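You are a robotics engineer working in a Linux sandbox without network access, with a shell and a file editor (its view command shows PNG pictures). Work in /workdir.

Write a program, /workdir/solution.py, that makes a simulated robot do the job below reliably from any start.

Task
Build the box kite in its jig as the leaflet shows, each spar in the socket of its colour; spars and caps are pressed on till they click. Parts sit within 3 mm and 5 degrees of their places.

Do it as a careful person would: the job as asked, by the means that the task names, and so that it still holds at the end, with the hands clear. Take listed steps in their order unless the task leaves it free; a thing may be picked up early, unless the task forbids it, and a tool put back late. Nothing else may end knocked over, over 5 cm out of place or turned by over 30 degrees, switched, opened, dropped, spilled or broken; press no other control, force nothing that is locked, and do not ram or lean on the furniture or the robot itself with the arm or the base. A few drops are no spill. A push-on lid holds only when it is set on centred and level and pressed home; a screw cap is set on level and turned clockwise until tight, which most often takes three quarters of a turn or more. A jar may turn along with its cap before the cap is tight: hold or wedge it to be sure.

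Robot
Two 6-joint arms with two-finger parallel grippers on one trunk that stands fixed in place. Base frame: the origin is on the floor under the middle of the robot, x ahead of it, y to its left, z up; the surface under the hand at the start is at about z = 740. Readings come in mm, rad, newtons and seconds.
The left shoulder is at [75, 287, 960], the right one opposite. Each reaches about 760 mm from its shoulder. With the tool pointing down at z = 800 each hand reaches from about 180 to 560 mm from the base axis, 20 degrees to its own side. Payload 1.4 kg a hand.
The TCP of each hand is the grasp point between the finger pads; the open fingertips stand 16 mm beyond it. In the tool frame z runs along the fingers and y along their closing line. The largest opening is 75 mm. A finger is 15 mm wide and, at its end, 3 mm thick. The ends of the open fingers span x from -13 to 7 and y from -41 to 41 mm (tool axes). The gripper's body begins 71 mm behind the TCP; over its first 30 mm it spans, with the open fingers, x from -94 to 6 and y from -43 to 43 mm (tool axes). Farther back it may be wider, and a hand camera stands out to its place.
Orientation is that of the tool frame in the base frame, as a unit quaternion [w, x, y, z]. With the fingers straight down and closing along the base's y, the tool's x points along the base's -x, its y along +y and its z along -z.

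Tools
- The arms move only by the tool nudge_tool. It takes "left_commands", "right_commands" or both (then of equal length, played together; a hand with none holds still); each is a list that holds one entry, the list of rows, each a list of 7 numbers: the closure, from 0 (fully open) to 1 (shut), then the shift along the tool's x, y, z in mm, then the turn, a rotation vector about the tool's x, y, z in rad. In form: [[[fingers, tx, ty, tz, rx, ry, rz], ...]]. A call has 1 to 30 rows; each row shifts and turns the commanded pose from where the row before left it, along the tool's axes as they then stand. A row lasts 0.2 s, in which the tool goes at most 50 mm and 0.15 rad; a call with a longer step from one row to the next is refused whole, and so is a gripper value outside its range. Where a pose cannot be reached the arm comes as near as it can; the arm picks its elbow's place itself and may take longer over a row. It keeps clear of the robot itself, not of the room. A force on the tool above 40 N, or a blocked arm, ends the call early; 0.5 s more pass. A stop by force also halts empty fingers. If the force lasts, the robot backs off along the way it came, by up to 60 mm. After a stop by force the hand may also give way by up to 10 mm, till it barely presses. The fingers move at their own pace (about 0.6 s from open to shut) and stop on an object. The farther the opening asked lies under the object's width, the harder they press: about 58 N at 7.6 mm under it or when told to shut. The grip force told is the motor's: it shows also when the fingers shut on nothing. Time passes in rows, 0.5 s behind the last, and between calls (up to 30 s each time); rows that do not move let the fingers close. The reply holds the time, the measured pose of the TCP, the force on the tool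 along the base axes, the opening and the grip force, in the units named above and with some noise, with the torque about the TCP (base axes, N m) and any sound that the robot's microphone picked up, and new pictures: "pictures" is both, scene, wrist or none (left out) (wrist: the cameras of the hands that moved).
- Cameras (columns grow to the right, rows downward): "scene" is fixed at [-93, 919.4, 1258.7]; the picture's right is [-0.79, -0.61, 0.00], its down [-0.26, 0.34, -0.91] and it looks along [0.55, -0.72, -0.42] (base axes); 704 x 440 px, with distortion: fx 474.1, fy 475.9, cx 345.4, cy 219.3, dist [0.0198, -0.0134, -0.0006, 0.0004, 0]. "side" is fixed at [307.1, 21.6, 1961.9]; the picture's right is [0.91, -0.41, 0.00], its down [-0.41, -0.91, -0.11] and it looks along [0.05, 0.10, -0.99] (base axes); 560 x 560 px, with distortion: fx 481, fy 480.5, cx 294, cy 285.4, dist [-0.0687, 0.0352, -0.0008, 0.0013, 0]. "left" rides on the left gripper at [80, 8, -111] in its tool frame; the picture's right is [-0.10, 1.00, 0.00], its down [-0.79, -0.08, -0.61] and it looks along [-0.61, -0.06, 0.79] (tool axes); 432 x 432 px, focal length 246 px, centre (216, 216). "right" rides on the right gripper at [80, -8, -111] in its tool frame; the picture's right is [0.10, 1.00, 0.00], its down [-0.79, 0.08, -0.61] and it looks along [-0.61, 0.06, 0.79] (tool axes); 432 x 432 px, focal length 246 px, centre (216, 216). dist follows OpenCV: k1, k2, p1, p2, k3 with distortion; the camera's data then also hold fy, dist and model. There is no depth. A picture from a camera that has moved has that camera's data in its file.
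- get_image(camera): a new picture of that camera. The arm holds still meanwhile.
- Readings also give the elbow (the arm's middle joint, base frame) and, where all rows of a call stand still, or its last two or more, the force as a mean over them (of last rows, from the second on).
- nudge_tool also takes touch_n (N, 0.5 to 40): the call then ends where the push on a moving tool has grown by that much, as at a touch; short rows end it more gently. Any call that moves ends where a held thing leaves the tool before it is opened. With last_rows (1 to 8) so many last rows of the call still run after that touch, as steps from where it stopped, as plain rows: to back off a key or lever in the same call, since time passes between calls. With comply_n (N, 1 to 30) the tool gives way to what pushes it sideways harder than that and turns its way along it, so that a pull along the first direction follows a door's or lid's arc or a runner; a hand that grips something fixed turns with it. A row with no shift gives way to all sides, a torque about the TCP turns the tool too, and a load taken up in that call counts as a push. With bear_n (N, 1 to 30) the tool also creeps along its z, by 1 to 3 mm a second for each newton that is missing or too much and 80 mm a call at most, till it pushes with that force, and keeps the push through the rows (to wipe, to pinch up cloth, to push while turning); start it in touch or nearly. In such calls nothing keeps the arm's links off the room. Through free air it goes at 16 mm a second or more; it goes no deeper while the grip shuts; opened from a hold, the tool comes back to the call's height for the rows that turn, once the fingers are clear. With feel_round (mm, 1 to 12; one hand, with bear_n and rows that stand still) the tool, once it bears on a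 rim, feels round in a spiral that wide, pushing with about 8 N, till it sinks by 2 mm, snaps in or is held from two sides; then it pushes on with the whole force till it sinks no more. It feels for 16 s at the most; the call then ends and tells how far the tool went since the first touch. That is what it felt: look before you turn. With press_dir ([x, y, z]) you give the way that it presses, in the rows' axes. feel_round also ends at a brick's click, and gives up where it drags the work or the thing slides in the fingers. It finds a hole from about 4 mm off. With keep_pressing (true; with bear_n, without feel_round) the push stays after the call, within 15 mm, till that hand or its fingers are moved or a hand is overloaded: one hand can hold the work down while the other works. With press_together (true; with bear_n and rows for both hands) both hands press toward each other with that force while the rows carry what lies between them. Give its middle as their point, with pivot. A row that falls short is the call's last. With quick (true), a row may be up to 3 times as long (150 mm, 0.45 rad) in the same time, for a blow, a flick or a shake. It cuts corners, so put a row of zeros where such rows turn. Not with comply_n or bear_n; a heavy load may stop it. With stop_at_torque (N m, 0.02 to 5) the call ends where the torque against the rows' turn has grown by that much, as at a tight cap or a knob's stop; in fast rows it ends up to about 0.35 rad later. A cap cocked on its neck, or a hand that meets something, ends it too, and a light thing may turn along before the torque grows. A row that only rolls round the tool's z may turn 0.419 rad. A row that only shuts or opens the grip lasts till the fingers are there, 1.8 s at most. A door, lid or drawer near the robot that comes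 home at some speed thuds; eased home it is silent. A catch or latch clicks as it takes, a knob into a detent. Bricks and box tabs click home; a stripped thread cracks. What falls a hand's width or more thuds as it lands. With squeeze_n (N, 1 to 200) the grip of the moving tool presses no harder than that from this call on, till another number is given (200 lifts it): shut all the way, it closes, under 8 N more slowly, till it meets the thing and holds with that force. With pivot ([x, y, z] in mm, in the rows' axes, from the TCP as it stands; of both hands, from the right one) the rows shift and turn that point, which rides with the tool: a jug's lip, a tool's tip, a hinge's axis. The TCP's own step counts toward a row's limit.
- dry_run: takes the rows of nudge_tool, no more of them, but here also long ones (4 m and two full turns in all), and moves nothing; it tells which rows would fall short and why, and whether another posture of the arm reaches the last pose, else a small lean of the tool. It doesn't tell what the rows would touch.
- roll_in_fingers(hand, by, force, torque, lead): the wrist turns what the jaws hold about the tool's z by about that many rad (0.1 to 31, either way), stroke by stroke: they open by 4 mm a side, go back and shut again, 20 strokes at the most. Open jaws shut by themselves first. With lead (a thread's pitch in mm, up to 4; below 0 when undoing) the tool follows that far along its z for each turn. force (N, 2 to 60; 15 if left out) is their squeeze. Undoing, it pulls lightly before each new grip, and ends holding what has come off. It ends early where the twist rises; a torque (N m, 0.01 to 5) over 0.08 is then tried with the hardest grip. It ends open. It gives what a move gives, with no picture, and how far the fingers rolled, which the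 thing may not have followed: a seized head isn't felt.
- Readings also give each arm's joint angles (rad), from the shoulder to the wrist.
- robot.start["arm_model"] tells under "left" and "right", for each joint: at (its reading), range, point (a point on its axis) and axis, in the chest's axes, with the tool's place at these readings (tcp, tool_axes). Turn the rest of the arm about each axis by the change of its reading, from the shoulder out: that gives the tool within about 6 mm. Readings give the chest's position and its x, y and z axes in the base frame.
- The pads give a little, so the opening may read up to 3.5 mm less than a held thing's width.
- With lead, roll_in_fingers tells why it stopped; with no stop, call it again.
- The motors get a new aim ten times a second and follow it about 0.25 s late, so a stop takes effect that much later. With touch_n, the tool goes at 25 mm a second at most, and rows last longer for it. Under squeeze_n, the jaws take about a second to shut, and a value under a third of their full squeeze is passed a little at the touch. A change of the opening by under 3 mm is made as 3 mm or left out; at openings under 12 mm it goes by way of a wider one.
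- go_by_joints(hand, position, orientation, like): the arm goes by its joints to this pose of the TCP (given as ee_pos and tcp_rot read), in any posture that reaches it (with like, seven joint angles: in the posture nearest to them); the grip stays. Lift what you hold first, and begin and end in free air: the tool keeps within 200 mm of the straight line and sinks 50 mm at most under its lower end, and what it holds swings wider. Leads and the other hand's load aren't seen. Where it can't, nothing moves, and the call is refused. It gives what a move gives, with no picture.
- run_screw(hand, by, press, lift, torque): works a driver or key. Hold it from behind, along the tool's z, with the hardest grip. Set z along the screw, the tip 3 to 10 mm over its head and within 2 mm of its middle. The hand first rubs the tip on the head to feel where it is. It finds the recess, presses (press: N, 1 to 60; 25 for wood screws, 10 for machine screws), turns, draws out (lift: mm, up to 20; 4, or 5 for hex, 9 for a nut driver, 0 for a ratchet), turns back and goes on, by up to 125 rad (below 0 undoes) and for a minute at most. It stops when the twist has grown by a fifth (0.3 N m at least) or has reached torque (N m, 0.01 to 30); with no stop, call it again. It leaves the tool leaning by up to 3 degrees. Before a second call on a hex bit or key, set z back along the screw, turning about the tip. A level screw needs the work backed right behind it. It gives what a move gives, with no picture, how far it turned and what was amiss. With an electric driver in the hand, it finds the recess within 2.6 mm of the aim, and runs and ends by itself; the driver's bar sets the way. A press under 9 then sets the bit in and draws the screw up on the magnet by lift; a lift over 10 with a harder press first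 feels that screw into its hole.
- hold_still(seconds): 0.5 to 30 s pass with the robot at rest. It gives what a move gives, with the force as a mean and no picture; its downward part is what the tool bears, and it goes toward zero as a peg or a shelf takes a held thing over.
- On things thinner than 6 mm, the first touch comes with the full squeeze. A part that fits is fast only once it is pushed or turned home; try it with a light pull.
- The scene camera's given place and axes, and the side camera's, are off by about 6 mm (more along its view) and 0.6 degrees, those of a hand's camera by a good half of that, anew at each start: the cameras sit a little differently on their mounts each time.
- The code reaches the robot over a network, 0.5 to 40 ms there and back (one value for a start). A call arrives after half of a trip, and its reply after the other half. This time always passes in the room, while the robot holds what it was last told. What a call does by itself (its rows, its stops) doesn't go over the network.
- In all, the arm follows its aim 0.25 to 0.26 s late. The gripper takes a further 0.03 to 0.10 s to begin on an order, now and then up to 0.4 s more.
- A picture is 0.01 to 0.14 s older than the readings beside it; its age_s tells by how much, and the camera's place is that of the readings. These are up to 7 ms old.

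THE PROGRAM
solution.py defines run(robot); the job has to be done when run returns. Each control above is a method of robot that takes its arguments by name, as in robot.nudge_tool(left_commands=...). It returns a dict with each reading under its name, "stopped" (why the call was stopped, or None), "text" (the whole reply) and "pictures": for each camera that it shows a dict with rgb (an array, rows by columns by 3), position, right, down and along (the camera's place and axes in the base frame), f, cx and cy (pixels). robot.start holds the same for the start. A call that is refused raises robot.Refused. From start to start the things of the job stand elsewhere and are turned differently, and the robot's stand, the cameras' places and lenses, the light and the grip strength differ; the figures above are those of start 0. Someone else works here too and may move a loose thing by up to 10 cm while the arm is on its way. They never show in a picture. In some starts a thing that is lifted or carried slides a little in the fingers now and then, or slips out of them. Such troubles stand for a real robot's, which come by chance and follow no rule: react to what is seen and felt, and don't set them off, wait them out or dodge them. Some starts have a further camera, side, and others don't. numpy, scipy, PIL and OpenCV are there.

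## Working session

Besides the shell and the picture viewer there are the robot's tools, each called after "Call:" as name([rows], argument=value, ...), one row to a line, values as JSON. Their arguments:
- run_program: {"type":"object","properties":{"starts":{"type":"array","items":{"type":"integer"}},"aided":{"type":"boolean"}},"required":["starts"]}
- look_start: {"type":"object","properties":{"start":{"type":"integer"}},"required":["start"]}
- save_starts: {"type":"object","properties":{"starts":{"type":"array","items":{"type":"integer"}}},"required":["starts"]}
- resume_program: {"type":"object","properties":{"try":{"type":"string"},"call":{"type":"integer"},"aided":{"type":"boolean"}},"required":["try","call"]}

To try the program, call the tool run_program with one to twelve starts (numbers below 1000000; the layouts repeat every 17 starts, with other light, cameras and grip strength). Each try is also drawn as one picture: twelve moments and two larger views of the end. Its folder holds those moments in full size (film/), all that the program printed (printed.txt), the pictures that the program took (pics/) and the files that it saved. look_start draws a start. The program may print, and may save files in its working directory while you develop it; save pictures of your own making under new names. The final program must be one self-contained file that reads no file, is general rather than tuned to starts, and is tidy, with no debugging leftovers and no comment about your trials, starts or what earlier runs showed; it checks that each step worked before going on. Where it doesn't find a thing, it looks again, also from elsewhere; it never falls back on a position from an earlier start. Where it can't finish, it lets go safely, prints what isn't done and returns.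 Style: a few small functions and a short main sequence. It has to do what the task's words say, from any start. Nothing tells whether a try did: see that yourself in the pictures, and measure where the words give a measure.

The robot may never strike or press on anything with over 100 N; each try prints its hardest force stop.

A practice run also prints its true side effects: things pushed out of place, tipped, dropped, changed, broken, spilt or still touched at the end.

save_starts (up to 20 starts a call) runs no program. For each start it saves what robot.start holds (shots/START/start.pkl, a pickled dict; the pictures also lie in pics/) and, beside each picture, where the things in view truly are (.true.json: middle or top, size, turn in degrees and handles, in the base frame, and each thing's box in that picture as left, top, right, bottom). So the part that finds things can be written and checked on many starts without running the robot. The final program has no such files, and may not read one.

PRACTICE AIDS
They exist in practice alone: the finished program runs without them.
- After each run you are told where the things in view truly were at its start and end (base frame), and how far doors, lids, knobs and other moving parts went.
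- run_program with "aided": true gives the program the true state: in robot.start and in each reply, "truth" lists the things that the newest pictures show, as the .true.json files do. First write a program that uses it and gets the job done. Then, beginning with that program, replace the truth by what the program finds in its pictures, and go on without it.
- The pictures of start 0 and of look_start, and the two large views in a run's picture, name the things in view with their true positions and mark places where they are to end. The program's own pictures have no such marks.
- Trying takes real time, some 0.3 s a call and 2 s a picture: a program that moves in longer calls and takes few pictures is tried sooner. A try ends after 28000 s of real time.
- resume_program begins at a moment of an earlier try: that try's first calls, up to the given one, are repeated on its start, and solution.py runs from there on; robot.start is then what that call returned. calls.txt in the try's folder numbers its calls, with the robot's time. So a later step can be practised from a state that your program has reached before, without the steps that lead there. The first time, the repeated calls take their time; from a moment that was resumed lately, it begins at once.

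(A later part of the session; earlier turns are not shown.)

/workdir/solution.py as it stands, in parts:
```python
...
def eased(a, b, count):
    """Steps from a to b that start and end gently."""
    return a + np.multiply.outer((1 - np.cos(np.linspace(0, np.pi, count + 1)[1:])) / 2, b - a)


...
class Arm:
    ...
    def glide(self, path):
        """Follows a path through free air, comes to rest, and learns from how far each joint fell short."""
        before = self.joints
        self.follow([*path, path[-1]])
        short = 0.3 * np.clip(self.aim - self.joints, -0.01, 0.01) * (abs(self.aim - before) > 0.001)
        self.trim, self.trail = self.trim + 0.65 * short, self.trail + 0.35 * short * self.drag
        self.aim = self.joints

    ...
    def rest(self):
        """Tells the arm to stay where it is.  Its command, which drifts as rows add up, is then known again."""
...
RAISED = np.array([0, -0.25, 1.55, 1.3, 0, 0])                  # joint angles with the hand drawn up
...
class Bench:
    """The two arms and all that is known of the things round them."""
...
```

View /workdir/runs/041_start108/film.png

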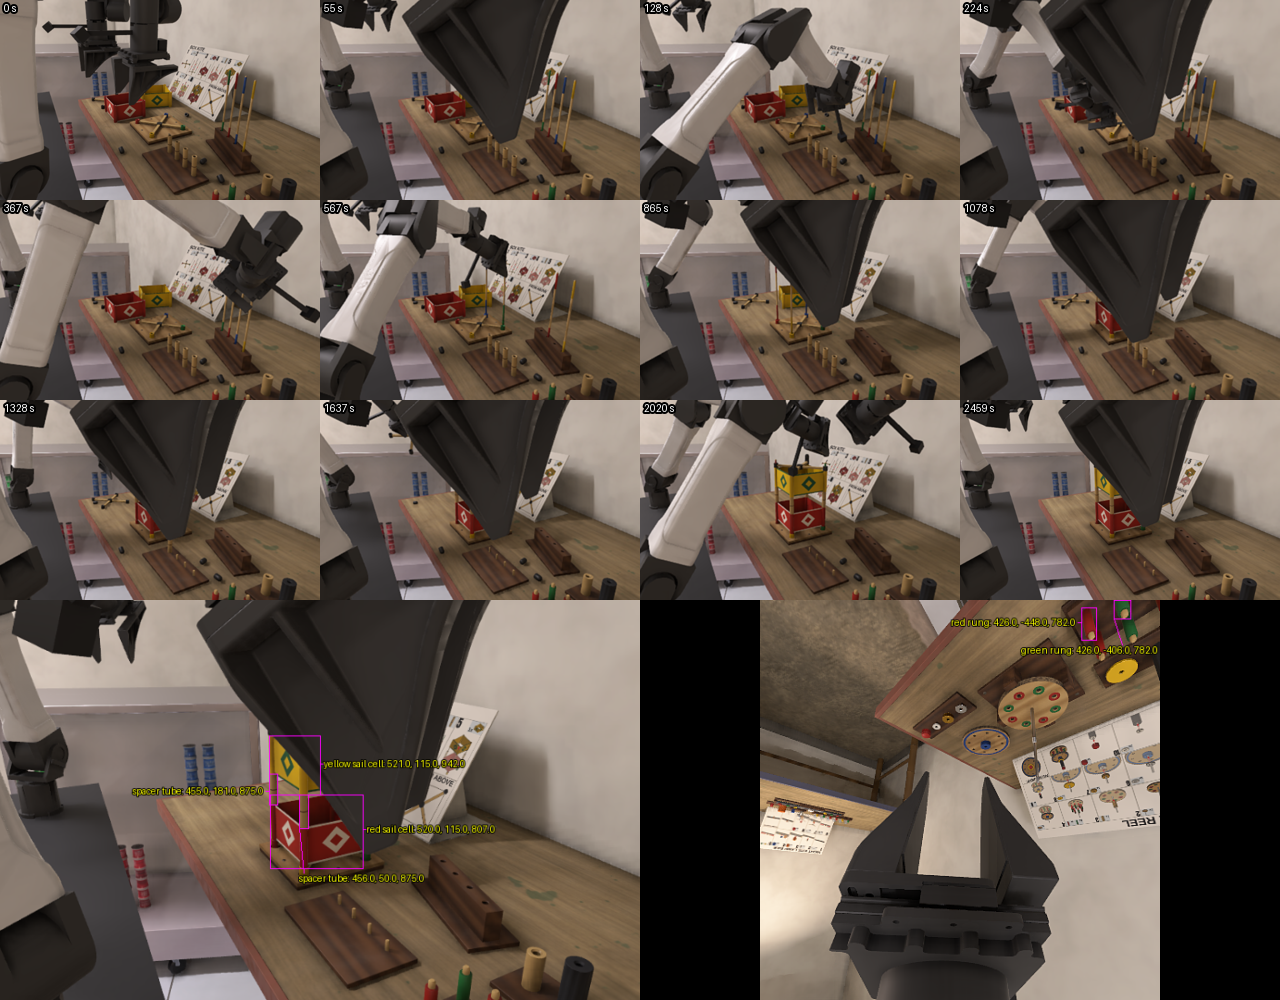

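```bash
cd /workdir/runs/041_start108 && ls . film; ls pics | tail -12; tail -5 calls.txt | cut -c1-300; cd ..; for d in 041_*; do echo $d clicks $(grep -ci "click\|snap" $d/calls.txt) thuds $(grep -ci thud $d/calls.txt); done
```

```text
.:
calls.txt
film
film.png
pics
printed.txt
solution.py

film:
00_0s.png
01_55s.png
02_128s.png
03_224s.png
04_367s.png
05_567s.png
06_865s.png
07_1078s.png
08_1328s.png
09_1637s.png
10_2020s.png
11_2459s.png
975_right.json
975_right.png
977_right.json
977_right.png
980_right.json
980_right.png
984_right.json
984_right.png
997_right.json
997_right.png
999_left.json
999_left.png
952 2445.8 s nudge_tool
953 2447.1 s nudge_tool
954 2450.0 s nudge_tool
955 2456.5 s nudge_tool
956 2458.8 s nudge_tool
041_start100 clicks 0 thuds 0
041_start101 clicks 0 thuds 0
041_start102 clicks 0 thuds 0
041_start103 clicks 0 thuds 0
041_start104 clicks 0 thuds 0
041_start105 clicks 0 thuds 0
041_start106 clicks 0 thuds 0
041_start107 clicks 0 thuds 0
041_start108 clicks 0 thuds 0
041_start109 clicks 0 thuds 0
```

```bash
cd /workdir/runs/041_start108 && python3 - <<'E'
import glob,cv2,numpy as np,os
fs=sorted(glob.glob('pics/*.png'),key=lambda f:int(os.path.basename(f).split('_')[0]))
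print(fs[-8:])
ims=[cv2.resize(cv2.imread(f),(432,432))[::-1,::-1] for f in fs[-6:]]
cv2.imwrite('/workdir/pics/e108.png',np.vstack([np.hstack(ims[:3]),np.hstack(ims[3:])]))
E
cat printed.txt; cp /workdir/solution.py /workdir/final_041.py
```

```text
['pics/973_right.png', 'pics/975_right.png', 'pics/977_right.png', 'pics/980_right.png', 'pics/984_right.png', 'pics/997_right.png', 'pics/999_left.png', 'pics/1001_left.png']
trying again: the cap lies otherwise than it seemed
trying again: the cap lies otherwise than it seemed
trying again: the cap lies otherwise than it seemed
```

View /workdir/pics/e108.png

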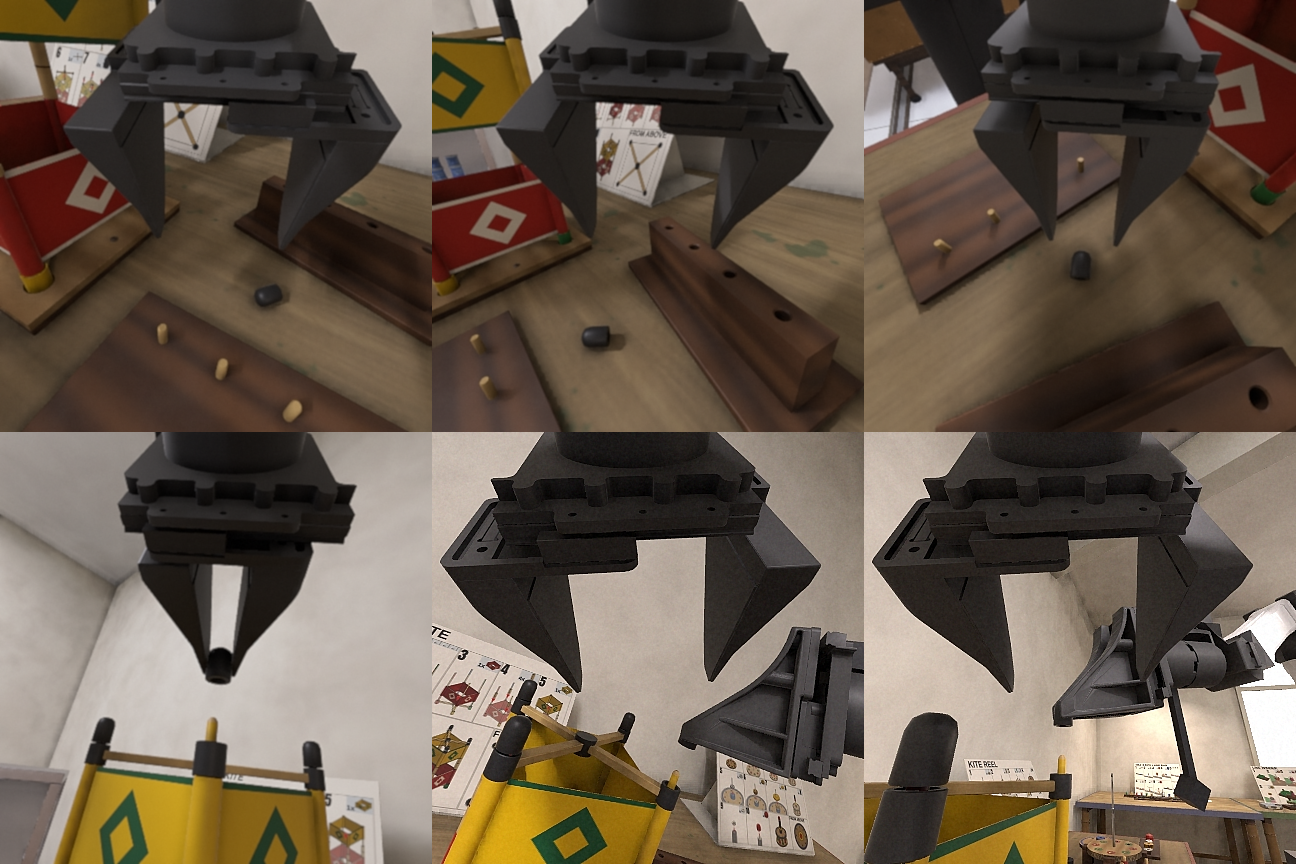

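```bash
cd /workdir && python3 - <<'E'
s=open('final_041.py').read()
s+='''

def run(robot):
    bench = Bench(robot)
    arm = bench.arms[1]
    for a in bench.arms: a.rest()
    arm.glide(eased(arm.joints, RAISED + (0.5, 0, 0, 0, 0, 0), 25))
    r = robot.nudge_tool(right_commands=[[[0, 0, 0, 0, 0, 0, 0]]], pictures='both')
    print([t for t in r['truth'] if 'cap' in str(t)])
'''
open('solution.py','w').write(s)
E
```

```text
(no output)
```

Call:
resume_program(try="041_start108", call=956, aided=true)

```text
start 108: the program ran to its end; ended at 2467 s after 4 calls; force stops 0; side effects: none; picture: runs/042_start108/film.png
truly, at the start (base frame, mm): spacer tube middle [468.0, -54.0, 778.0], turned -90.0 degrees; spacer tube middle [468.0, -98.0, 778.0], turned -90.0 degrees; spacer tube middle [468.0, -142.0, 778.0], turned -90.0 degrees; spacer tube middle [468.0, -186.0, 778.0], turned -90.0 degrees; red sail cell middle [453.0, 324.0, 777.0], turned 90.0 degrees; yellow sail cell middle [635.0, 387.0, 777.0], turned 73.0 degrees; head cross middle [440.0, 505.0, 748.0], turned 96.0 degrees; red long spar middle [644.0, -129.0, 876.0], turned -105.0 degrees; end cap middle [683.0, 168.0, 749.0], turned 26.0 degrees; yellow long spar middle [621.0, -214.0, 876.0], turned -105.0 degrees; end cap middle [531.0, -145.0, 748.0], turned 109.0 degrees; green long spar middle [655.0, -86.0, 876.0], turned -105.0 degrees; end cap middle [522.0, -235.0, 749.0], turned -95.0 degrees; blue long spar middle [632.0, -171.0, 876.0], turned -105.0 degrees; end cap middle [333.0, 24.0, 749.0], turned -87.0 degrees; red rung middle [426.0, -322.0, 782.0], turned -90.0 degrees
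truly, at the end (base frame, mm): spacer tube middle [456.0, 50.0, 875.0], turned -108.0 degrees; spacer tube middle [586.0, 51.0, 875.0], turned -27.0 degrees; spacer tube middle [455.0, 181.0, 875.0], turned -169.0 degrees; spacer tube middle [586.0, 180.0, 875.0], turned -148.0 degrees; red sail cell middle [520.0, 115.0, 807.0], turned 90.0 degrees; yellow sail cell middle [521.0, 115.0, 942.0], turned 90.0 degrees; head cross middle [521.0, 115.0, 988.0], turned 90.0 degrees; red long spar middle [456.0, 181.0, 881.0], turned -75.0 degrees; end cap middle [586.0, 181.0, 1008.0], turned 135.0 degrees; yellow long spar middle [456.0, 51.0, 881.0], turned -113.0 degrees; end cap middle [456.0, 51.0, 1008.0], turned -134.0 degrees; green long spar middle [586.0, 51.0, 881.0], turned -103.0 degrees; end cap middle [456.0, 181.0, 1008.0], turned -177.0 degrees; blue long spar middle [586.0, 181.0, 881.0], turned -72.0 degrees; end cap middle [586.0, 51.0, 1008.0], turned -158.0 degrees; red rung middle [426.0, -322.0, 782.0], turned -90.0 degrees
[{'name': 'end cap', 'centre': [586.0, 181.0, 1008.0], 'size': [16.0, 16.0, 21.0], 'yaw': 135.0, 'tilt': 0, 'foot_top_z': [997.0, 1018.0]}, {'name': 'end cap', 'centre': [456.0, 51.0, 1008.0], 'size': [16.0, 16.0, 21.0], 'yaw': -134.0, 'tilt': 0, 'foot_top_z': [997.0, 1018.0]}, {'name': 'end cap', 'centre': [456.0, 181.0, 1008.0], 'size': [16.0, 16.0, 21.0], 'yaw': -177.0, 'tilt': 0, 'foot_top_z': [997.0, 1018.0]}, {'name': 'end cap', 'centre': [586.0, 51.0, 1008.0], 'size': [16.0, 16.0, 21.0], 'yaw': -158.0, 'tilt': 0, 'foot_top_z': [997.0, 1018.0]}]
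```

```bash
cd /workdir && ls runs/041_start103/pics/*.png | wc -l; cat runs/041_start103/pics/$(ls runs/041_start103/pics | grep json | tail -1) | head -c 600; python3 - <<'E'
import glob,json,os,numpy as np
for r in ('103','109'):
    fs=sorted(glob.glob('/workdir/runs/041_start%s/pics/*.json'%r),key=lambda f:int(os.path.basename(f).split('_')[0]))
    print(r,' '.join(os.path.basename(f)[:-5].replace('_left','l').replace('_right','r') for f in fs))
E
```

```text
180
{"position": [361.8, -339.7, 913.1], "right": [-0.9918, 0.1218, 0.0385], "down": [0.1214, 0.806, 0.5793], "along": [0.0395, 0.5793, -0.8142], "f": 245.6, "cx": 216.0, "cy": 216.0, "age_s": 0.126}103 000l 000_scene 000_side 000r 007l 009l 012l 014l 017l 019l 022l 025l 027l 030l 035r 038r 041r 043r 046r 048r 051r 054r 056r 059r 062r 065r 067r 070r 074r 078r 083r 087r 093l 098l 101l 103l 108l 112l 114l 118l 124r 128r 132r 147r 149l 151l 172r 175r 180r 193r 197l 200l 228r 231r 236r 251r 253l 255l 272r 274r 278r 291r 296l 298l 311r 315l 317l 335l 339l 344l 359l 363r 367r 383l 387l 392l 394l 399l 419l 422r 424r 441l 443l 446r 449r 454r 468r 470l 475l 488r 490r 497l 499l 504l 519l 523r 525r 538l 542l 548l 550l 555l 566l 569r 571r 586l 588l 593l 595l 600l 615l 618r 621r 643l 646l 649l 651l 655l 670l 673r 675r 696l 698l 702r 704r 709r 721r 723l 725l 749r 751r 756r 763l 765l 770l 796l 798l 800l 802l 804l 809l 821l 825r 827r 854r 857r 861r 882r 884r 886r 888r 891r 895r 907r 910l 912l 930r 933r 937r 963r 965r 967r 969r 971r 976r 979r 981r 985r 1000r 1002l 1004l 1020r 1022r 1024r 1026r 1028r 1034r 1048r 1050l 1052l
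109 000l 000_scene 000_side 000r 007l 009l 012l 014l 017l 019l 022l 025l 027l 030l 035r 038r 041r 043r 046r 048r 051r 054r 056r 059r 062r 065r 069r 071r 074r 077r 082r 084r 090l 092l 095l 097l 101l 103l 107l 111l 114l 116l 120l 124l 126l 128l 130l 133l 135l 137l 139l 142l 144l 149r 151r 153r 155r 157r 160r 162r 164r 166r 168r 173l 175l 181l 226l 229l 231l 234l 236l 238l 240l 242l 244l 246l 249l 251l 253l 257r 259r 261r 264r 266r 268r 270r 272r 274r 276r 282l 284l 289l 314l 316l 318l 323r 326r 330r 344r 346l 348l 363r 365l 367l 393l 396l 400l 412l 417r 420r 440r 442r 446r 459r 462l 464l 481r 484r 489r 501r 503l 505l 526l 529l 536l 548l 552r 555r 572l 576l 581l 583l 588l 596l 598l 600l 602l 604l 606l 608l 611l 613l 615l 619r 621r 623r 625r 627r 629r 631r 633r 635r 637r 644l 646l 651l 664l 667r 669r 683l 685l 690r 692r 698r 712r 714l 716l 728r 730r 736l 739l 744l 757l 760r 762r 780l 784l 787l 790l 795l 806l 809r 811r 829l 832l 836l 838l 843l 856l 859r 863r 883l 887l 891l 893l 897l 909l 912r 914r 929l 931l 935l 937l 942l 956l 959r 962r 982r 984r 988r 1003r 1006l 1009l 1040r 1042r 1046r 1068r 1070r 1072r 1074r 1076r 1080r 1093r 1095l 1097l 1120l 1122l 1127l 1149l 1151l 1153l 1155l 1157l 1161l 1173l 1178r 1180r
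```

```bash
cd /workdir && cp final_041.py solution.py && cmp solution.py runs/041_start100/solution.py && python3 - <<'E'
import cv2,numpy as np,glob
def sheet(run,ns,name):
    ims=[]
    for n in ns:
        im=cv2.imread(glob.glob('runs/%s/pics/%03d_*.png'%(run,n))[0])[::-1,::-1].copy();cv2.putText(im,str(n),(5,25),0,.8,(0,255,255),2);ims.append(im)
    cv2.imwrite('pics/%s.png'%name,np.vstack([np.hstack(ims[i:i+3]) for i in range(0,len(ims),3)]))
sheet('041_start109',[581,583,588,644,646,651],'e109')
sheet('041_start103',[749,751,756,763,765,770,796,798,800],'e103')
E
sed -n '555,575p' runs/041_start109/calls.txt
```

```text
555 1464.0 s nudge_tool
556 1467.1 s nudge_tool
557 1467.8 s nudge_tool
558 1474.3 s nudge_tool
559 1476.5 s nudge_tool
560 1480.4 s nudge_tool
561 1481.1 s nudge_tool
562 1483.8 s nudge_tool
563 1484.5 s nudge_tool
564 1488.1 s nudge_tool
565 1488.8 s nudge_tool
566 1492.5 s nudge_tool
567 1493.2 s nudge_tool
568 1496.4 s nudge_tool
569 1497.1 s nudge_tool
570 1502.4 s nudge_tool
571 1503.1 s nudge_tool
572 1507.3 s nudge_tool
573 1508.0 s nudge_tool
574 1511.3 s nudge_tool
575 1512.0 s nudge_tool
```

View /workdir/pics/e109.png

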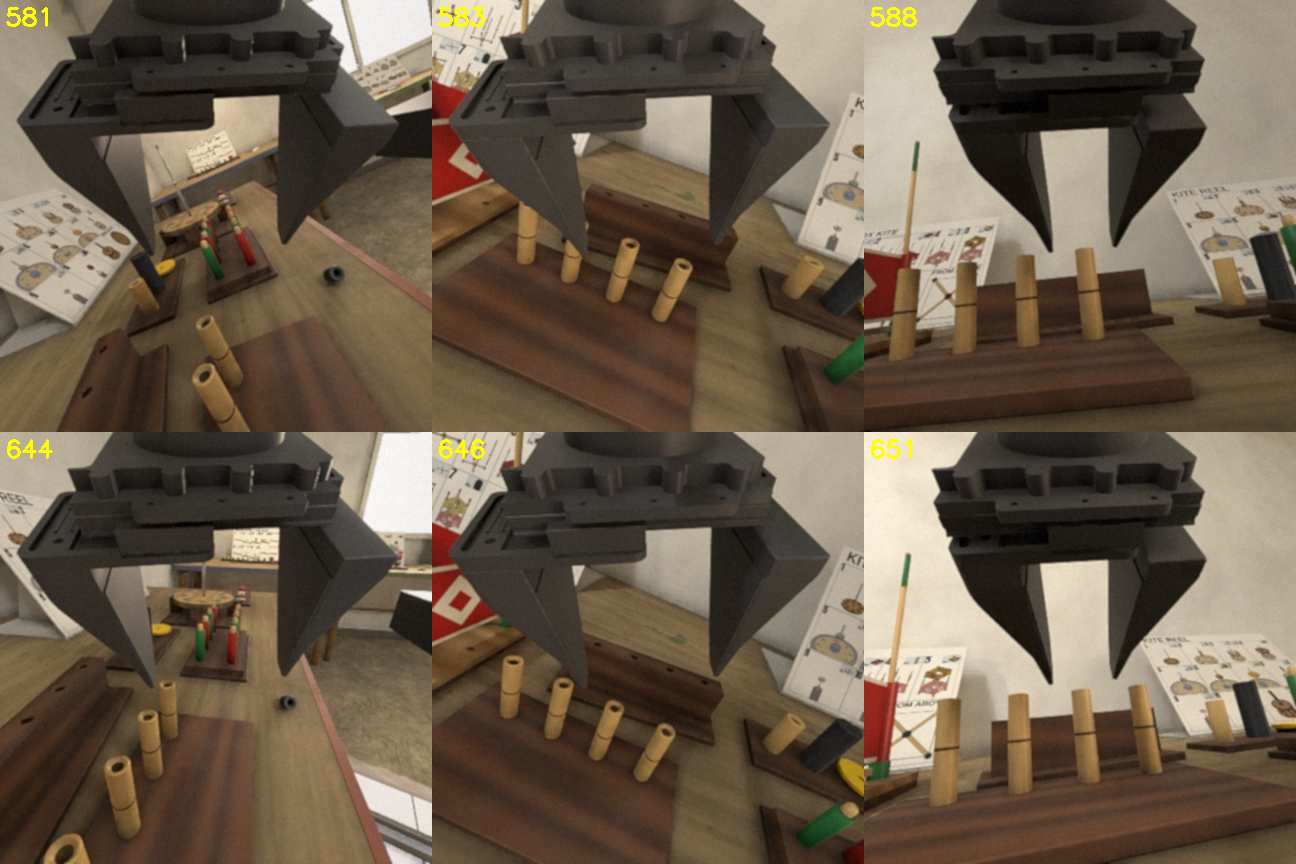

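View /workdir/pics/e103.png

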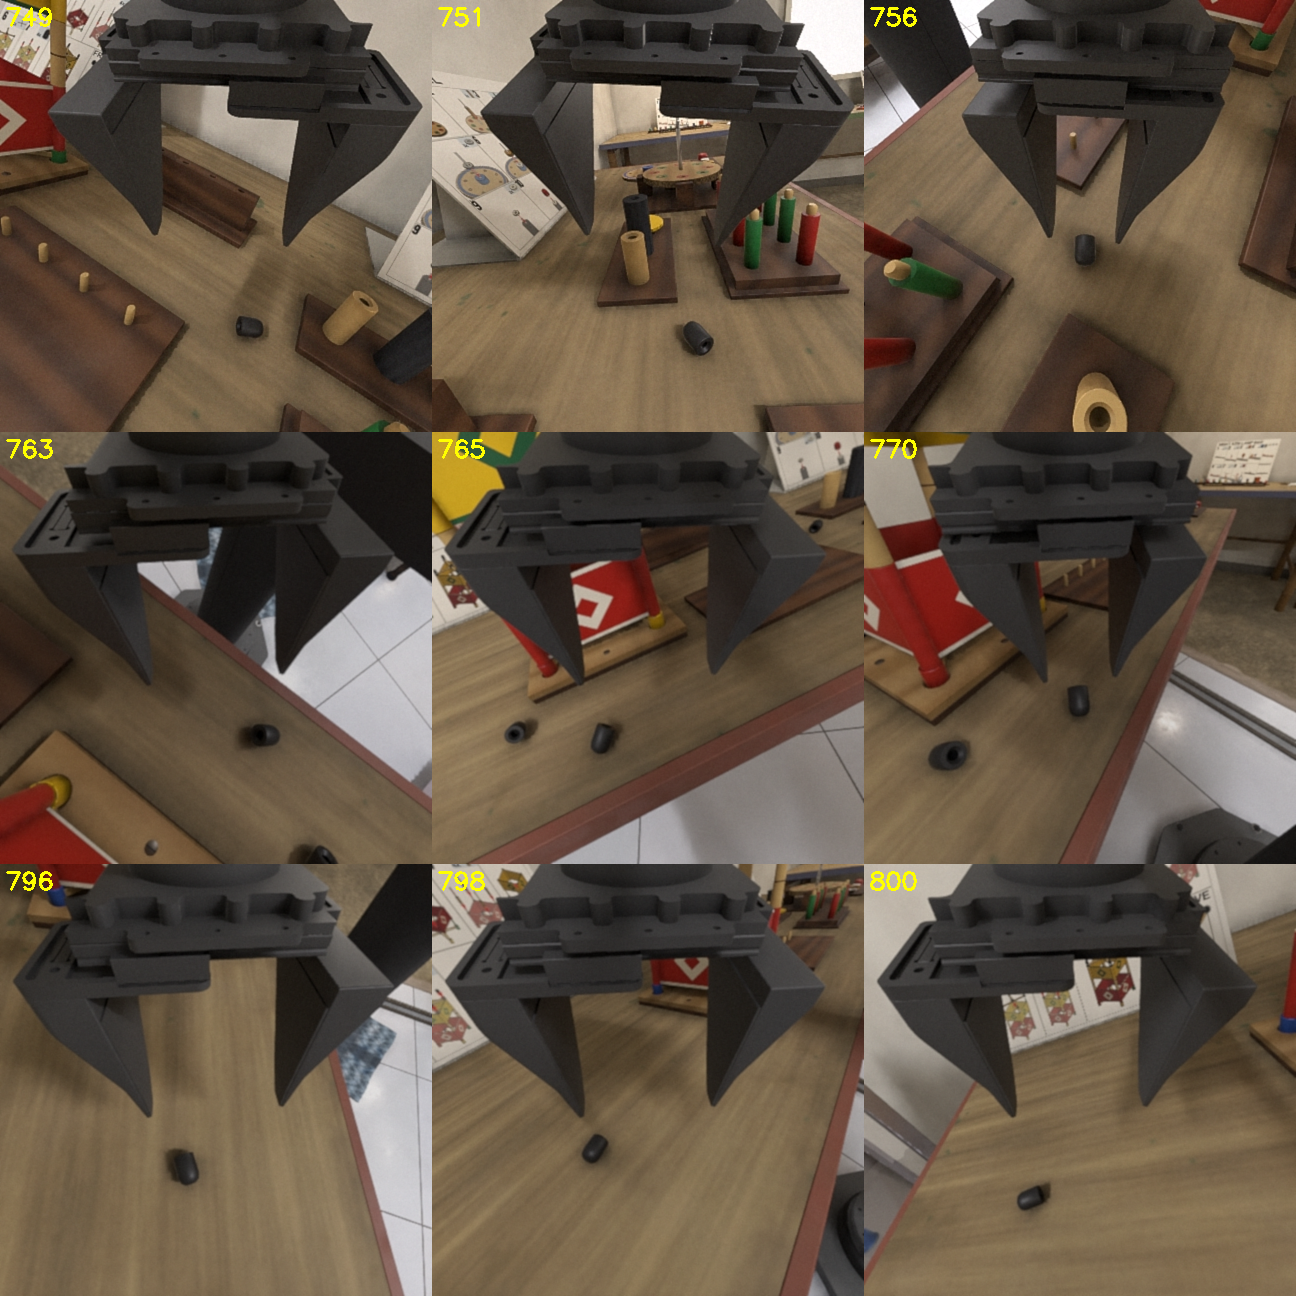

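Call:
run_program(starts=[110,111,112,113,114,115,116,123,126,129])

```text
start 110: the program ran to its end; ended at 2451 s after 944 calls; force stops 0; side effects: none; picture: runs/043_start110/film.png
truly, at the start (base frame, mm): spacer tube middle [427.0, -122.0, 778.0], turned -90.0 degrees; spacer tube middle [427.0, -166.0, 778.0], turned -90.0 degrees; spacer tube middle [427.0, -210.0, 778.0], turned -90.0 degrees; spacer tube middle [426.0, -254.0, 778.0], turned -90.0 degrees; red sail cell middle [373.0, 267.0, 777.0], turned -177.0 degrees; yellow sail cell middle [564.0, 273.0, 777.0], turned 175.0 degrees; head cross middle [440.0, 465.0, 748.0], turned 166.0 degrees; red long spar middle [527.0, -182.0, 876.0], turned -92.0 degrees; end cap middle [344.0, -10.0, 749.0], turned -131.0 degrees; yellow long spar middle [523.0, -270.0, 876.0], turned -92.0 degrees; end cap middle [624.0, 76.0, 748.0], turned 176.0 degrees; green long spar middle [529.0, -138.0, 876.0], turned -92.0 degrees; end cap middle [300.0, -260.0, 748.0], turned -127.0 degrees; blue long spar middle [525.0, -226.0, 876.0], turned -92.0 degrees; end cap middle [304.0, -80.0, 749.0], turned -145.0 degrees; red rung middle [376.0, -498.0, 782.0], turned -90.0 degrees
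truly, at the end (base frame, mm): spacer tube middle [536.0, -1.0, 875.0], turned -16.0 degrees; spacer tube middle [405.0, -1.0, 875.0], turned -74.0 degrees; spacer tube middle [536.0, 129.0, 875.0], turned -168.0 degrees; spacer tube middle [405.0, 129.0, 875.0], turned -111.0 degrees; red sail cell middle [470.0, 64.0, 807.0], turned -90.0 degrees; yellow sail cell middle [470.0, 64.0, 942.0], turned -180.0 degrees; head cross middle [470.0, 64.0, 988.0], turned 90.0 degrees; red long spar middle [405.0, 129.0, 881.0], turned -52.0 degrees; end cap middle [405.0, -1.0, 1008.0], turned -177.0 degrees; yellow long spar middle [405.0, -1.0, 881.0], turned -82.0 degrees; end cap middle [535.0, 130.0, 1008.0], turned 89.0 degrees; green long spar middle [535.0, 0.0, 881.0], turned -67.0 degrees; end cap middle [535.0, 0.0, 1008.0], turned -96.0 degrees; blue long spar middle [535.0, 130.0, 881.0], turned -55.0 degrees; end cap middle [405.0, 129.0, 1008.0], turned 113.0 degrees; red rung middle [376.0, -498.0, 782.0], turned -90.0 degrees
trying again: the left arm was stopped

start 111: the program ran to its end; ended at 2603 s after 1027 calls; force stops 0; side effects: none; picture: runs/043_start111/film.png
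truly, at the start (base frame, mm): spacer tube middle [352.0, -128.0, 778.0], turned -95.0 degrees; spacer tube middle [348.0, -172.0, 778.0], turned -95.0 degrees; spacer tube middle [344.0, -215.0, 778.0], turned -95.0 degrees; spacer tube middle [340.0, -259.0, 778.0], turned -95.0 degrees; red sail cell middle [318.0, 265.0, 777.0], turned -90.0 degrees; yellow sail cell middle [528.0, 235.0, 777.0], turned 99.0 degrees; head cross middle [499.0, 410.0, 748.0], turned -92.0 degrees; red long spar middle [496.0, -233.0, 876.0], turned -97.0 degrees; end cap middle [577.0, -112.0, 749.0], turned 157.0 degrees; yellow long spar middle [486.0, -320.0, 876.0], turned -97.0 degrees; end cap middle [592.0, -368.0, 749.0], turned -154.0 degrees; green long spar middle [502.0, -189.0, 876.0], turned -97.0 degrees; end cap middle [406.0, -265.0, 748.0], turned -25.0 degrees; blue long spar middle [491.0, -276.0, 876.0], turned -97.0 degrees; end cap middle [318.0, -343.0, 748.0], turned -161.0 degrees; green rung middle [326.0, -506.0, 782.0], turned -90.0 degrees
truly, at the end (base frame, mm): spacer tube middle [355.0, 80.0, 875.0], turned -121.0 degrees; spacer tube middle [355.0, -51.0, 875.0], turned -73.0 degrees; spacer tube middle [485.0, 79.0, 875.0], turned -142.0 degrees; spacer tube middle [485.0, -51.0, 875.0], turned -115.0 degrees; red sail cell middle [421.0, 14.0, 807.0], turned 0.0 degrees; yellow sail cell middle [421.0, 14.0, 942.0], turned 90.0 degrees; head cross middle [420.0, 14.0, 988.0], turned -180.0 degrees; red long spar middle [355.0, 79.0, 881.0], turned -53.0 degrees; end cap middle [355.0, -51.0, 1008.0], turned -43.0 degrees; yellow long spar middle [355.0, -51.0, 881.0], turned -101.0 degrees; end cap middle [485.0, 79.0, 1008.0], turned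 172.0 degrees; green long spar middle [485.0, -51.0, 881.0], turned -80.0 degrees; end cap middle [355.0, 79.0, 1008.0], turned -165.0 degrees; blue long spar middle [485.0, 79.0, 881.0], turned -59.0 degrees; end cap middle [485.0, -51.0, 1008.0], turned -109.0 degrees; green rung middle [326.0, -506.0, 782.0], turned -90.0 degrees
trying again: the tube is not seen in its place
trying again: the tube is not seen in its place
trying again: the cap lies otherwise than it seemed
trying again: the cap lies otherwise than it seemed

start 112: the program ran to its end; ended at 2423 s after 924 calls; force stops 0; side effects: none; picture: runs/043_start112/film.png
truly, at the start (base frame, mm): spacer tube middle [489.0, -136.0, 778.0], turned -95.0 degrees; spacer tube middle [485.0, -180.0, 778.0], turned -95.0 degrees; spacer tube middle [481.0, -224.0, 778.0], turned -95.0 degrees; spacer tube middle [477.0, -268.0, 778.0], turned -95.0 degrees; red sail cell middle [435.0, 268.0, 777.0], turned -68.0 degrees; yellow sail cell middle [649.0, 253.0, 777.0], turned 108.0 degrees; head cross middle [457.0, 465.0, 748.0], turned -97.0 degrees; red long spar middle [646.0, -110.0, 876.0], turned -72.0 degrees; end cap middle [404.0, -169.0, 756.0], turned 175.0 degrees; yellow long spar middle [673.0, -194.0, 876.0], turned -72.0 degrees; end cap middle [379.0, 1.0, 749.0], turned 89.0 degrees; green long spar middle [632.0, -68.0, 876.0], turned -72.0 degrees; end cap middle [722.0, -280.0, 749.0], turned 115.0 degrees; blue long spar middle [660.0, -152.0, 876.0], turned -72.0 degrees; end cap middle [348.0, -191.0, 749.0], turned -105.0 degrees; parts board middle [455.0, -199.0, 752.0], turned -95.0 degrees
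truly, at the end (base frame, mm): spacer tube middle [585.0, 130.0, 875.0], turned -148.0 degrees; spacer tube middle [585.0, 0.0, 875.0], turned -38.0 degrees; spacer tube middle [456.0, 129.0, 875.0], turned -24.0 degrees; spacer tube middle [456.0, 0.0, 875.0], turned -13.0 degrees; red sail cell middle [520.0, 65.0, 807.0], turned 0.0 degrees; yellow sail cell middle [521.0, 65.0, 942.0], turned 90.0 degrees; head cross middle [521.0, 64.0, 988.0], turned -180.0 degrees; red long spar middle [455.0, 130.0, 881.0], turned -79.0 degrees; end cap middle [585.0, 0.0, 1008.0], turned -123.0 degrees; yellow long spar middle [455.0, 0.0, 881.0], turned -85.0 degrees; end cap middle [455.0, 0.0, 1008.0], turned -158.0 degrees; green long spar middle [585.0, 0.0, 881.0], turned -82.0 degrees; end cap middle [585.0, 130.0, 1008.0], turned 161.0 degrees; blue long spar middle [585.0, 130.0, 881.0], turned -68.0 degrees; end cap middle [455.0, 130.0, 1008.0], turned -145.0 degrees; red rung middle [426.0, -498.0, 782.0], turned -90.0 degrees
trying again: the cap lies otherwise than it seemed

start 113: the program ran to its end; ended at 2259 s after 872 calls; force stops 0; side effects: none; picture: runs/043_start113/film.png
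truly, at the start (base frame, mm): spacer tube middle [480.0, -136.0, 778.0], turned -75.0 degrees; spacer tube middle [492.0, -178.0, 778.0], turned -75.0 degrees; spacer tube middle [503.0, -221.0, 778.0], turned -75.0 degrees; spacer tube middle [514.0, -263.0, 778.0], turned -75.0 degrees; red sail cell middle [398.0, 277.0, 777.0], turned -88.0 degrees; yellow sail cell middle [592.0, 271.0, 777.0], turned -179.0 degrees; head cross middle [421.0, 466.0, 748.0], turned 54.0 degrees; red long spar middle [652.0, -142.0, 876.0], turned -95.0 degrees; end cap middle [460.0, -219.0, 756.0], turned 104.0 degrees; yellow long spar middle [644.0, -229.0, 876.0], turned -95.0 degrees; end cap middle [482.0, -351.0, 748.0], turned -175.0 degrees; green long spar middle [656.0, -98.0, 876.0], turned -95.0 degrees; end cap middle [323.0, 31.0, 748.0], turned 166.0 degrees; blue long spar middle [648.0, -185.0, 876.0], turned -95.0 degrees; end cap middle [312.0, -92.0, 748.0], turned 160.0 degrees; green rung middle [376.0, -456.0, 782.0], turned -90.0 degrees
truly, at the end (base frame, mm): spacer tube middle [535.0, 130.0, 875.0], turned -151.0 degrees; spacer tube middle [536.0, 1.0, 875.0], turned 13.0 degrees; spacer tube middle [406.0, 130.0, 875.0], turned -133.0 degrees; spacer tube middle [406.0, 1.0, 875.0], turned 54.0 degrees; red sail cell middle [471.0, 65.0, 807.0], turned 0.0 degrees; yellow sail cell middle [471.0, 65.0, 942.0], turned -180.0 degrees; head cross middle [471.0, 65.0, 988.0], turned 0.0 degrees; red long spar middle [406.0, 130.0, 881.0], turned -82.0 degrees; end cap middle [406.0, 0.0, 1008.0], turned -117.0 degrees; yellow long spar middle [406.0, 0.0, 881.0], turned -126.0 degrees; end cap middle [536.0, 0.0, 1008.0], turned -171.0 degrees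; green long spar middle [536.0, 0.0, 881.0], turned -100.0 degrees; end cap middle [536.0, 130.0, 1008.0], turned 130.0 degrees; blue long spar middle [536.0, 130.0, 881.0], turned -63.0 degrees; end cap middle [406.0, 130.0, 1008.0], turned -179.0 degrees; red rung middle [376.0, -498.0, 782.0], turned -90.0 degrees

start 114: the program ran to its end; ended at 2373 s after 898 calls; force stops 0; side effects: none; picture: runs/043_start114/film.png
truly, at the start (base frame, mm): spacer tube middle [453.0, -50.0, 778.0], turned -98.0 degrees; spacer tube middle [446.0, -94.0, 778.0], turned -98.0 degrees; spacer tube middle [440.0, -138.0, 778.0], turned -98.0 degrees; spacer tube middle [433.0, -181.0, 778.0], turned -98.0 degrees; red sail cell middle [363.0, 315.0, 777.0], turned -7.0 degrees; yellow sail cell middle [565.0, 315.0, 777.0], turned -89.0 degrees; head cross middle [526.0, 505.0, 748.0], turned -104.0 degrees; red long spar middle [568.0, -75.0, 876.0], turned -82.0 degrees; end cap middle [275.0, 160.0, 749.0], turned -65.0 degrees; yellow long spar middle [580.0, -162.0, 876.0], turned -82.0 degrees; end cap middle [326.0, 200.0, 748.0], turned 171.0 degrees; green long spar middle [561.0, -31.0, 876.0], turned -82.0 degrees; end cap middle [316.0, 27.0, 748.0], turned -102.0 degrees; blue long spar middle [574.0, -118.0, 876.0], turned -82.0 degrees; end cap middle [311.0, -109.0, 749.0], turned 128.0 degrees; red rung middle [376.0, -448.0, 782.0], turned -90.0 degrees
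truly, at the end (base frame, mm): spacer tube middle [406.0, 50.0, 875.0], turned -8.0 degrees; spacer tube middle [536.0, 51.0, 875.0], turned -12.0 degrees; spacer tube middle [405.0, 179.0, 875.0], turned 169.0 degrees; spacer tube middle [534.0, 180.0, 875.0], turned -149.0 degrees; red sail cell middle [470.0, 115.0, 807.0], turned 1.0 degrees; yellow sail cell middle [471.0, 115.0, 942.0], turned -89.0 degrees; head cross middle [470.0, 115.0, 988.0], turned 91.0 degrees; red long spar middle [404.0, 180.0, 881.0], turned -54.0 degrees; end cap middle [406.0, 50.0, 1008.0], turned -178.0 degrees; yellow long spar middle [406.0, 50.0, 881.0], turned -59.0 degrees; end cap middle [534.0, 181.0, 1008.0], turned 136.0 degrees; green long spar middle [536.0, 51.0, 881.0], turned -63.0 degrees; end cap middle [536.0, 51.0, 1008.0], turned -131.0 degrees; blue long spar middle [534.0, 181.0, 881.0], turned -52.0 degrees; end cap middle [404.0, 180.0, 1008.0], turned -161.0 degrees; red rung middle [376.0, -448.0, 782.0], turned -90.0 degrees
trying again: the cross is not seen in its place

start 115: the program ran to its end; ended at 2419 s after 948 calls; force stops 0; side effects: none; picture: runs/043_start115/film.png
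truly, at the start (base frame, mm): spacer tube middle [394.0, -117.0, 778.0], turned -88.0 degrees; spacer tube middle [395.0, -161.0, 778.0], turned -88.0 degrees; spacer tube middle [397.0, -205.0, 778.0], turned -88.0 degrees; spacer tube middle [398.0, -249.0, 778.0], turned -88.0 degrees; red sail cell middle [360.0, 259.0, 777.0], turned -80.0 degrees; yellow sail cell middle [581.0, 262.0, 777.0], turned 104.0 degrees; head cross middle [438.0, 458.0, 748.0], turned -19.0 degrees; red long spar middle [518.0, -127.0, 876.0], turned -91.0 degrees; end cap middle [324.0, -41.0, 749.0], turned 97.0 degrees; yellow long spar middle [516.0, -215.0, 876.0], turned -91.0 degrees; end cap middle [718.0, -133.0, 748.0], turned 170.0 degrees; green long spar middle [519.0, -83.0, 876.0], turned -91.0 degrees; end cap middle [600.0, -61.0, 749.0], turned -128.0 degrees; blue long spar middle [517.0, -171.0, 876.0], turned -91.0 degrees; end cap middle [289.0, -275.0, 748.0], turned -6.0 degrees; green rung middle [376.0, -456.0, 782.0], turned -90.0 degrees
truly, at the end (base frame, mm): spacer tube middle [535.0, 130.0, 875.0], turned -118.0 degrees; spacer tube middle [535.0, 0.0, 875.0], turned 4.0 degrees; spacer tube middle [406.0, 130.0, 875.0], turned -135.0 degrees; spacer tube middle [406.0, 0.0, 875.0], turned -47.0 degrees; red sail cell middle [470.0, 65.0, 807.0], turned 0.0 degrees; yellow sail cell middle [471.0, 65.0, 942.0], turned 90.0 degrees; head cross middle [471.0, 65.0, 988.0], turned -90.0 degrees; red long spar middle [406.0, 130.0, 881.0], turned -55.0 degrees; end cap middle [406.0, 130.0, 1008.0], turned -154.0 degrees; yellow long spar middle [405.0, 0.0, 881.0], turned -74.0 degrees; end cap middle [405.0, 0.0, 1008.0], turned -145.0 degrees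; green long spar middle [535.0, 0.0, 881.0], turned -49.0 degrees; end cap middle [535.0, 0.0, 1008.0], turned -87.0 degrees; blue long spar middle [536.0, 130.0, 881.0], turned -57.0 degrees; end cap middle [536.0, 130.0, 1008.0], turned 43.0 degrees; red rung middle [376.0, -498.0, 782.0], turned -90.0 degrees
trying again: the cap lies otherwise than it seemed
trying again: the cap lies otherwise than it seemed
trying again: the cap lies otherwise than it seemed

start 116: the program ran to its end; ended at 2471 s after 958 calls; force stops 0; side effects: none; picture: runs/043_start116/film.png
truly, at the start (base frame, mm): spacer tube middle [469.0, -39.0, 778.0], turned -89.0 degrees; spacer tube middle [469.0, -83.0, 778.0], turned -89.0 degrees; spacer tube middle [470.0, -127.0, 778.0], turned -89.0 degrees; spacer tube middle [470.0, -171.0, 778.0], turned -89.0 degrees; red sail cell middle [420.0, 318.0, 777.0], turned 29.0 degrees; yellow sail cell middle [615.0, 320.0, 777.0], turned -99.0 degrees; head cross middle [482.0, 521.0, 748.0], turned -93.0 degrees; red long spar middle [660.0, -98.0, 876.0], turned -94.0 degrees; end cap middle [683.0, 187.0, 749.0], turned -54.0 degrees; yellow long spar middle [653.0, -186.0, 876.0], turned -94.0 degrees; end cap middle [574.0, -26.0, 748.0], turned -87.0 degrees; green long spar middle [663.0, -54.0, 876.0], turned -94.0 degrees; end cap middle [458.0, -243.0, 749.0], turned -28.0 degrees; blue long spar middle [656.0, -142.0, 876.0], turned -94.0 degrees; end cap middle [342.0, -131.0, 748.0], turned -169.0 degrees; parts board middle [441.0, -105.0, 752.0], turned -89.0 degrees
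truly, at the end (base frame, mm): spacer tube middle [455.0, 51.0, 875.0], turned -83.0 degrees; spacer tube middle [455.0, 180.0, 875.0], turned -47.0 degrees; spacer tube middle [586.0, 51.0, 875.0], turned -72.0 degrees; spacer tube middle [585.0, 181.0, 875.0], turned -148.0 degrees; red sail cell middle [521.0, 115.0, 807.0], turned 90.0 degrees; yellow sail cell middle [520.0, 115.0, 942.0], turned -90.0 degrees; head cross middle [520.0, 116.0, 988.0], turned -180.0 degrees; red long spar middle [455.0, 181.0, 881.0], turned -94.0 degrees; end cap middle [585.0, 181.0, 1008.0], turned 154.0 degrees; yellow long spar middle [455.0, 51.0, 881.0], turned -107.0 degrees; end cap middle [455.0, 181.0, 1008.0], turned -169.0 degrees; green long spar middle [585.0, 51.0, 881.0], turned -106.0 degrees; end cap middle [455.0, 51.0, 1008.0], turned -155.0 degrees; blue long spar middle [585.0, 181.0, 881.0], turned -58.0 degrees; end cap middle [585.0, 51.0, 1008.0], turned -147.0 degrees; red rung middle [426.0, -448.0, 782.0], turned -90.0 degrees
trying again: the cap lies otherwise than it seemed

start 123: the program ran to its end; ended at 3066 s after 1180 calls; force stops 0; side effects: none; picture: runs/043_start123/film.png
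truly, at the start (base frame, mm): spacer tube middle [398.0, -130.0, 778.0], turned -93.0 degrees; spacer tube middle [396.0, -174.0, 778.0], turned -93.0 degrees; spacer tube middle [394.0, -218.0, 778.0], turned -93.0 degrees; spacer tube middle [392.0, -262.0, 778.0], turned -93.0 degrees; red sail cell middle [344.0, 283.0, 777.0], turned -85.0 degrees; yellow sail cell middle [557.0, 235.0, 777.0], turned -173.0 degrees; head cross middle [431.0, 486.0, 748.0], turned 101.0 degrees; red long spar middle [549.0, -140.0, 876.0], turned -107.0 degrees; end cap middle [274.0, -180.0, 749.0], turned 147.0 degrees; yellow long spar middle [522.0, -224.0, 876.0], turned -107.0 degrees; end cap middle [658.0, -205.0, 749.0], turned 77.0 degrees; green long spar middle [562.0, -98.0, 876.0], turned -107.0 degrees; end cap middle [337.0, 12.0, 748.0], turned 158.0 degrees; blue long spar middle [535.0, -182.0, 876.0], turned -107.0 degrees; end cap middle [761.0, -49.0, 749.0], turned 115.0 degrees; green rung middle [376.0, -456.0, 782.0], turned -90.0 degrees
truly, at the end (base frame, mm): spacer tube middle [536.0, 130.0, 875.0], turned -145.0 degrees; spacer tube middle [535.0, 1.0, 875.0], turned 37.0 degrees; spacer tube middle [406.0, 130.0, 875.0], turned -169.0 degrees; spacer tube middle [406.0, 1.0, 875.0], turned -32.0 degrees; red sail cell middle [471.0, 65.0, 807.0], turned 0.0 degrees; yellow sail cell middle [471.0, 66.0, 942.0], turned -180.0 degrees; head cross middle [470.0, 65.0, 988.0], turned 0.0 degrees; red long spar middle [406.0, 131.0, 881.0], turned -105.0 degrees; end cap middle [406.0, 131.0, 1008.0], turned -176.0 degrees; yellow long spar middle [405.0, 1.0, 881.0], turned -104.0 degrees; end cap middle [535.0, 1.0, 1008.0], turned -151.0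 degrees; green long spar middle [535.0, 1.0, 881.0], turned -97.0 degrees; end cap middle [405.0, 1.0, 1008.0], turned -151.0 degrees; blue long spar middle [536.0, 131.0, 881.0], turned -62.0 degrees; end cap middle [536.0, 131.0, 1008.0], turned 90.0 degrees; red rung middle [376.0, -498.0, 782.0], turned -90.0 degrees
trying again: the cap is not seen in its place
trying again: the cap lies otherwise than it seemed
trying again: the cap lies otherwise than it seemed

start 126: the program ran to its end; ended at 2640 s after 1019 calls; force stops 0; side effects: none; picture: runs/043_start126/film.png
truly, at the start (base frame, mm): spacer tube middle [476.0, -40.0, 778.0], turned -91.0 degrees; spacer tube middle [475.0, -84.0, 778.0], turned -91.0 degrees; spacer tube middle [475.0, -128.0, 778.0], turned -91.0 degrees; spacer tube middle [474.0, -172.0, 778.0], turned -91.0 degrees; red sail cell middle [417.0, 293.0, 777.0], turned -74.0 degrees; yellow sail cell middle [640.0, 375.0, 777.0], turned -33.0 degrees; head cross middle [406.0, 495.0, 748.0], turned -94.0 degrees; red long spar middle [578.0, -120.0, 876.0], turned -82.0 degrees; end cap middle [340.0, 41.0, 749.0], turned 108.0 degrees; yellow long spar middle [591.0, -207.0, 876.0], turned -82.0 degrees; end cap middle [732.0, -13.0, 748.0], turned -148.0 degrees; green long spar middle [572.0, -76.0, 876.0], turned -82.0 degrees; end cap middle [391.0, 80.0, 749.0], turned 104.0 degrees; blue long spar middle [585.0, -164.0, 876.0], turned -82.0 degrees; end cap middle [351.0, -247.0, 749.0], turned -73.0 degrees; red rung middle [426.0, -448.0, 782.0], turned -90.0 degrees
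truly, at the end (base frame, mm): spacer tube middle [456.0, 50.0, 875.0], turned -115.0 degrees; spacer tube middle [586.0, 51.0, 875.0], turned -46.0 degrees; spacer tube middle [456.0, 181.0, 875.0], turned -135.0 degrees; spacer tube middle [586.0, 181.0, 875.0], turned -153.0 degrees; red sail cell middle [520.0, 115.0, 807.0], turned 0.0 degrees; yellow sail cell middle [521.0, 115.0, 942.0], turned -90.0 degrees; head cross middle [521.0, 115.0, 988.0], turned -90.0 degrees; red long spar middle [455.0, 180.0, 881.0], turned -72.0 degrees; end cap middle [455.0, 180.0, 1008.0], turned -150.0 degrees; yellow long spar middle [456.0, 50.0, 881.0], turned -73.0 degrees; end cap middle [586.0, 51.0, 1008.0], turned -104.0 degrees; green long spar middle [586.0, 51.0, 881.0], turned -122.0 degrees; end cap middle [585.0, 181.0, 1008.0], turned 118.0 degrees; blue long spar middle [585.0, 181.0, 881.0], turned -72.0 degrees; end cap middle [456.0, 50.0, 1008.0], turned -156.0 degrees; red rung middle [426.0, -448.0, 782.0], turned -90.0 degrees

start 129: the program ran to its end; ended at 2333 s after 893 calls; force stops 0; side effects: none; picture: runs/043_start129/film.png
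truly, at the start (base frame, mm): spacer tube middle [489.0, -136.0, 778.0], turned -95.0 degrees; spacer tube middle [485.0, -180.0, 778.0], turned -95.0 degrees; spacer tube middle [481.0, -224.0, 778.0], turned -95.0 degrees; spacer tube middle [477.0, -268.0, 778.0], turned -95.0 degrees; red sail cell middle [435.0, 268.0, 777.0], turned -68.0 degrees; yellow sail cell middle [649.0, 253.0, 777.0], turned 108.0 degrees; head cross middle [457.0, 465.0, 748.0], turned -97.0 degrees; red long spar middle [646.0, -110.0, 876.0], turned -72.0 degrees; end cap middle [404.0, -169.0, 756.0], turned 175.0 degrees; yellow long spar middle [673.0, -194.0, 876.0], turned -72.0 degrees; end cap middle [379.0, 1.0, 749.0], turned 89.0 degrees; green long spar middle [632.0, -68.0, 876.0], turned -72.0 degrees; end cap middle [722.0, -280.0, 749.0], turned 115.0 degrees; blue long spar middle [660.0, -152.0, 876.0], turned -72.0 degrees; end cap middle [348.0, -191.0, 749.0], turned -105.0 degrees; parts board middle [455.0, -199.0, 752.0], turned -95.0 degrees
truly, at the end (base frame, mm): spacer tube middle [585.0, 129.0, 875.0], turned -117.0 degrees; spacer tube middle [585.0, 0.0, 875.0], turned -25.0 degrees; spacer tube middle [456.0, 130.0, 875.0], turned -123.0 degrees; spacer tube middle [456.0, 0.0, 875.0], turned -27.0 degrees; red sail cell middle [520.0, 64.0, 807.0], turned 0.0 degrees; yellow sail cell middle [521.0, 64.0, 942.0], turned 90.0 degrees; head cross middle [520.0, 64.0, 988.0], turned 180.0 degrees; red long spar middle [456.0, 130.0, 881.0], turned -62.0 degrees; end cap middle [456.0, 130.0, 1008.0], turned -168.0 degrees; yellow long spar middle [455.0, 0.0, 881.0], turned -101.0 degrees; end cap middle [586.0, 129.0, 1008.0], turned 168.0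 degrees; green long spar middle [585.0, -1.0, 881.0], turned -92.0 degrees; end cap middle [585.0, -1.0, 1008.0], turned -67.0 degrees; blue long spar middle [586.0, 129.0, 881.0], turned -68.0 degrees; end cap middle [455.0, 0.0, 1008.0], turned -101.0 degrees; red rung middle [426.0, -498.0, 782.0], turned -90.0 degrees
trying again: the cap lies otherwise than it seemed
```

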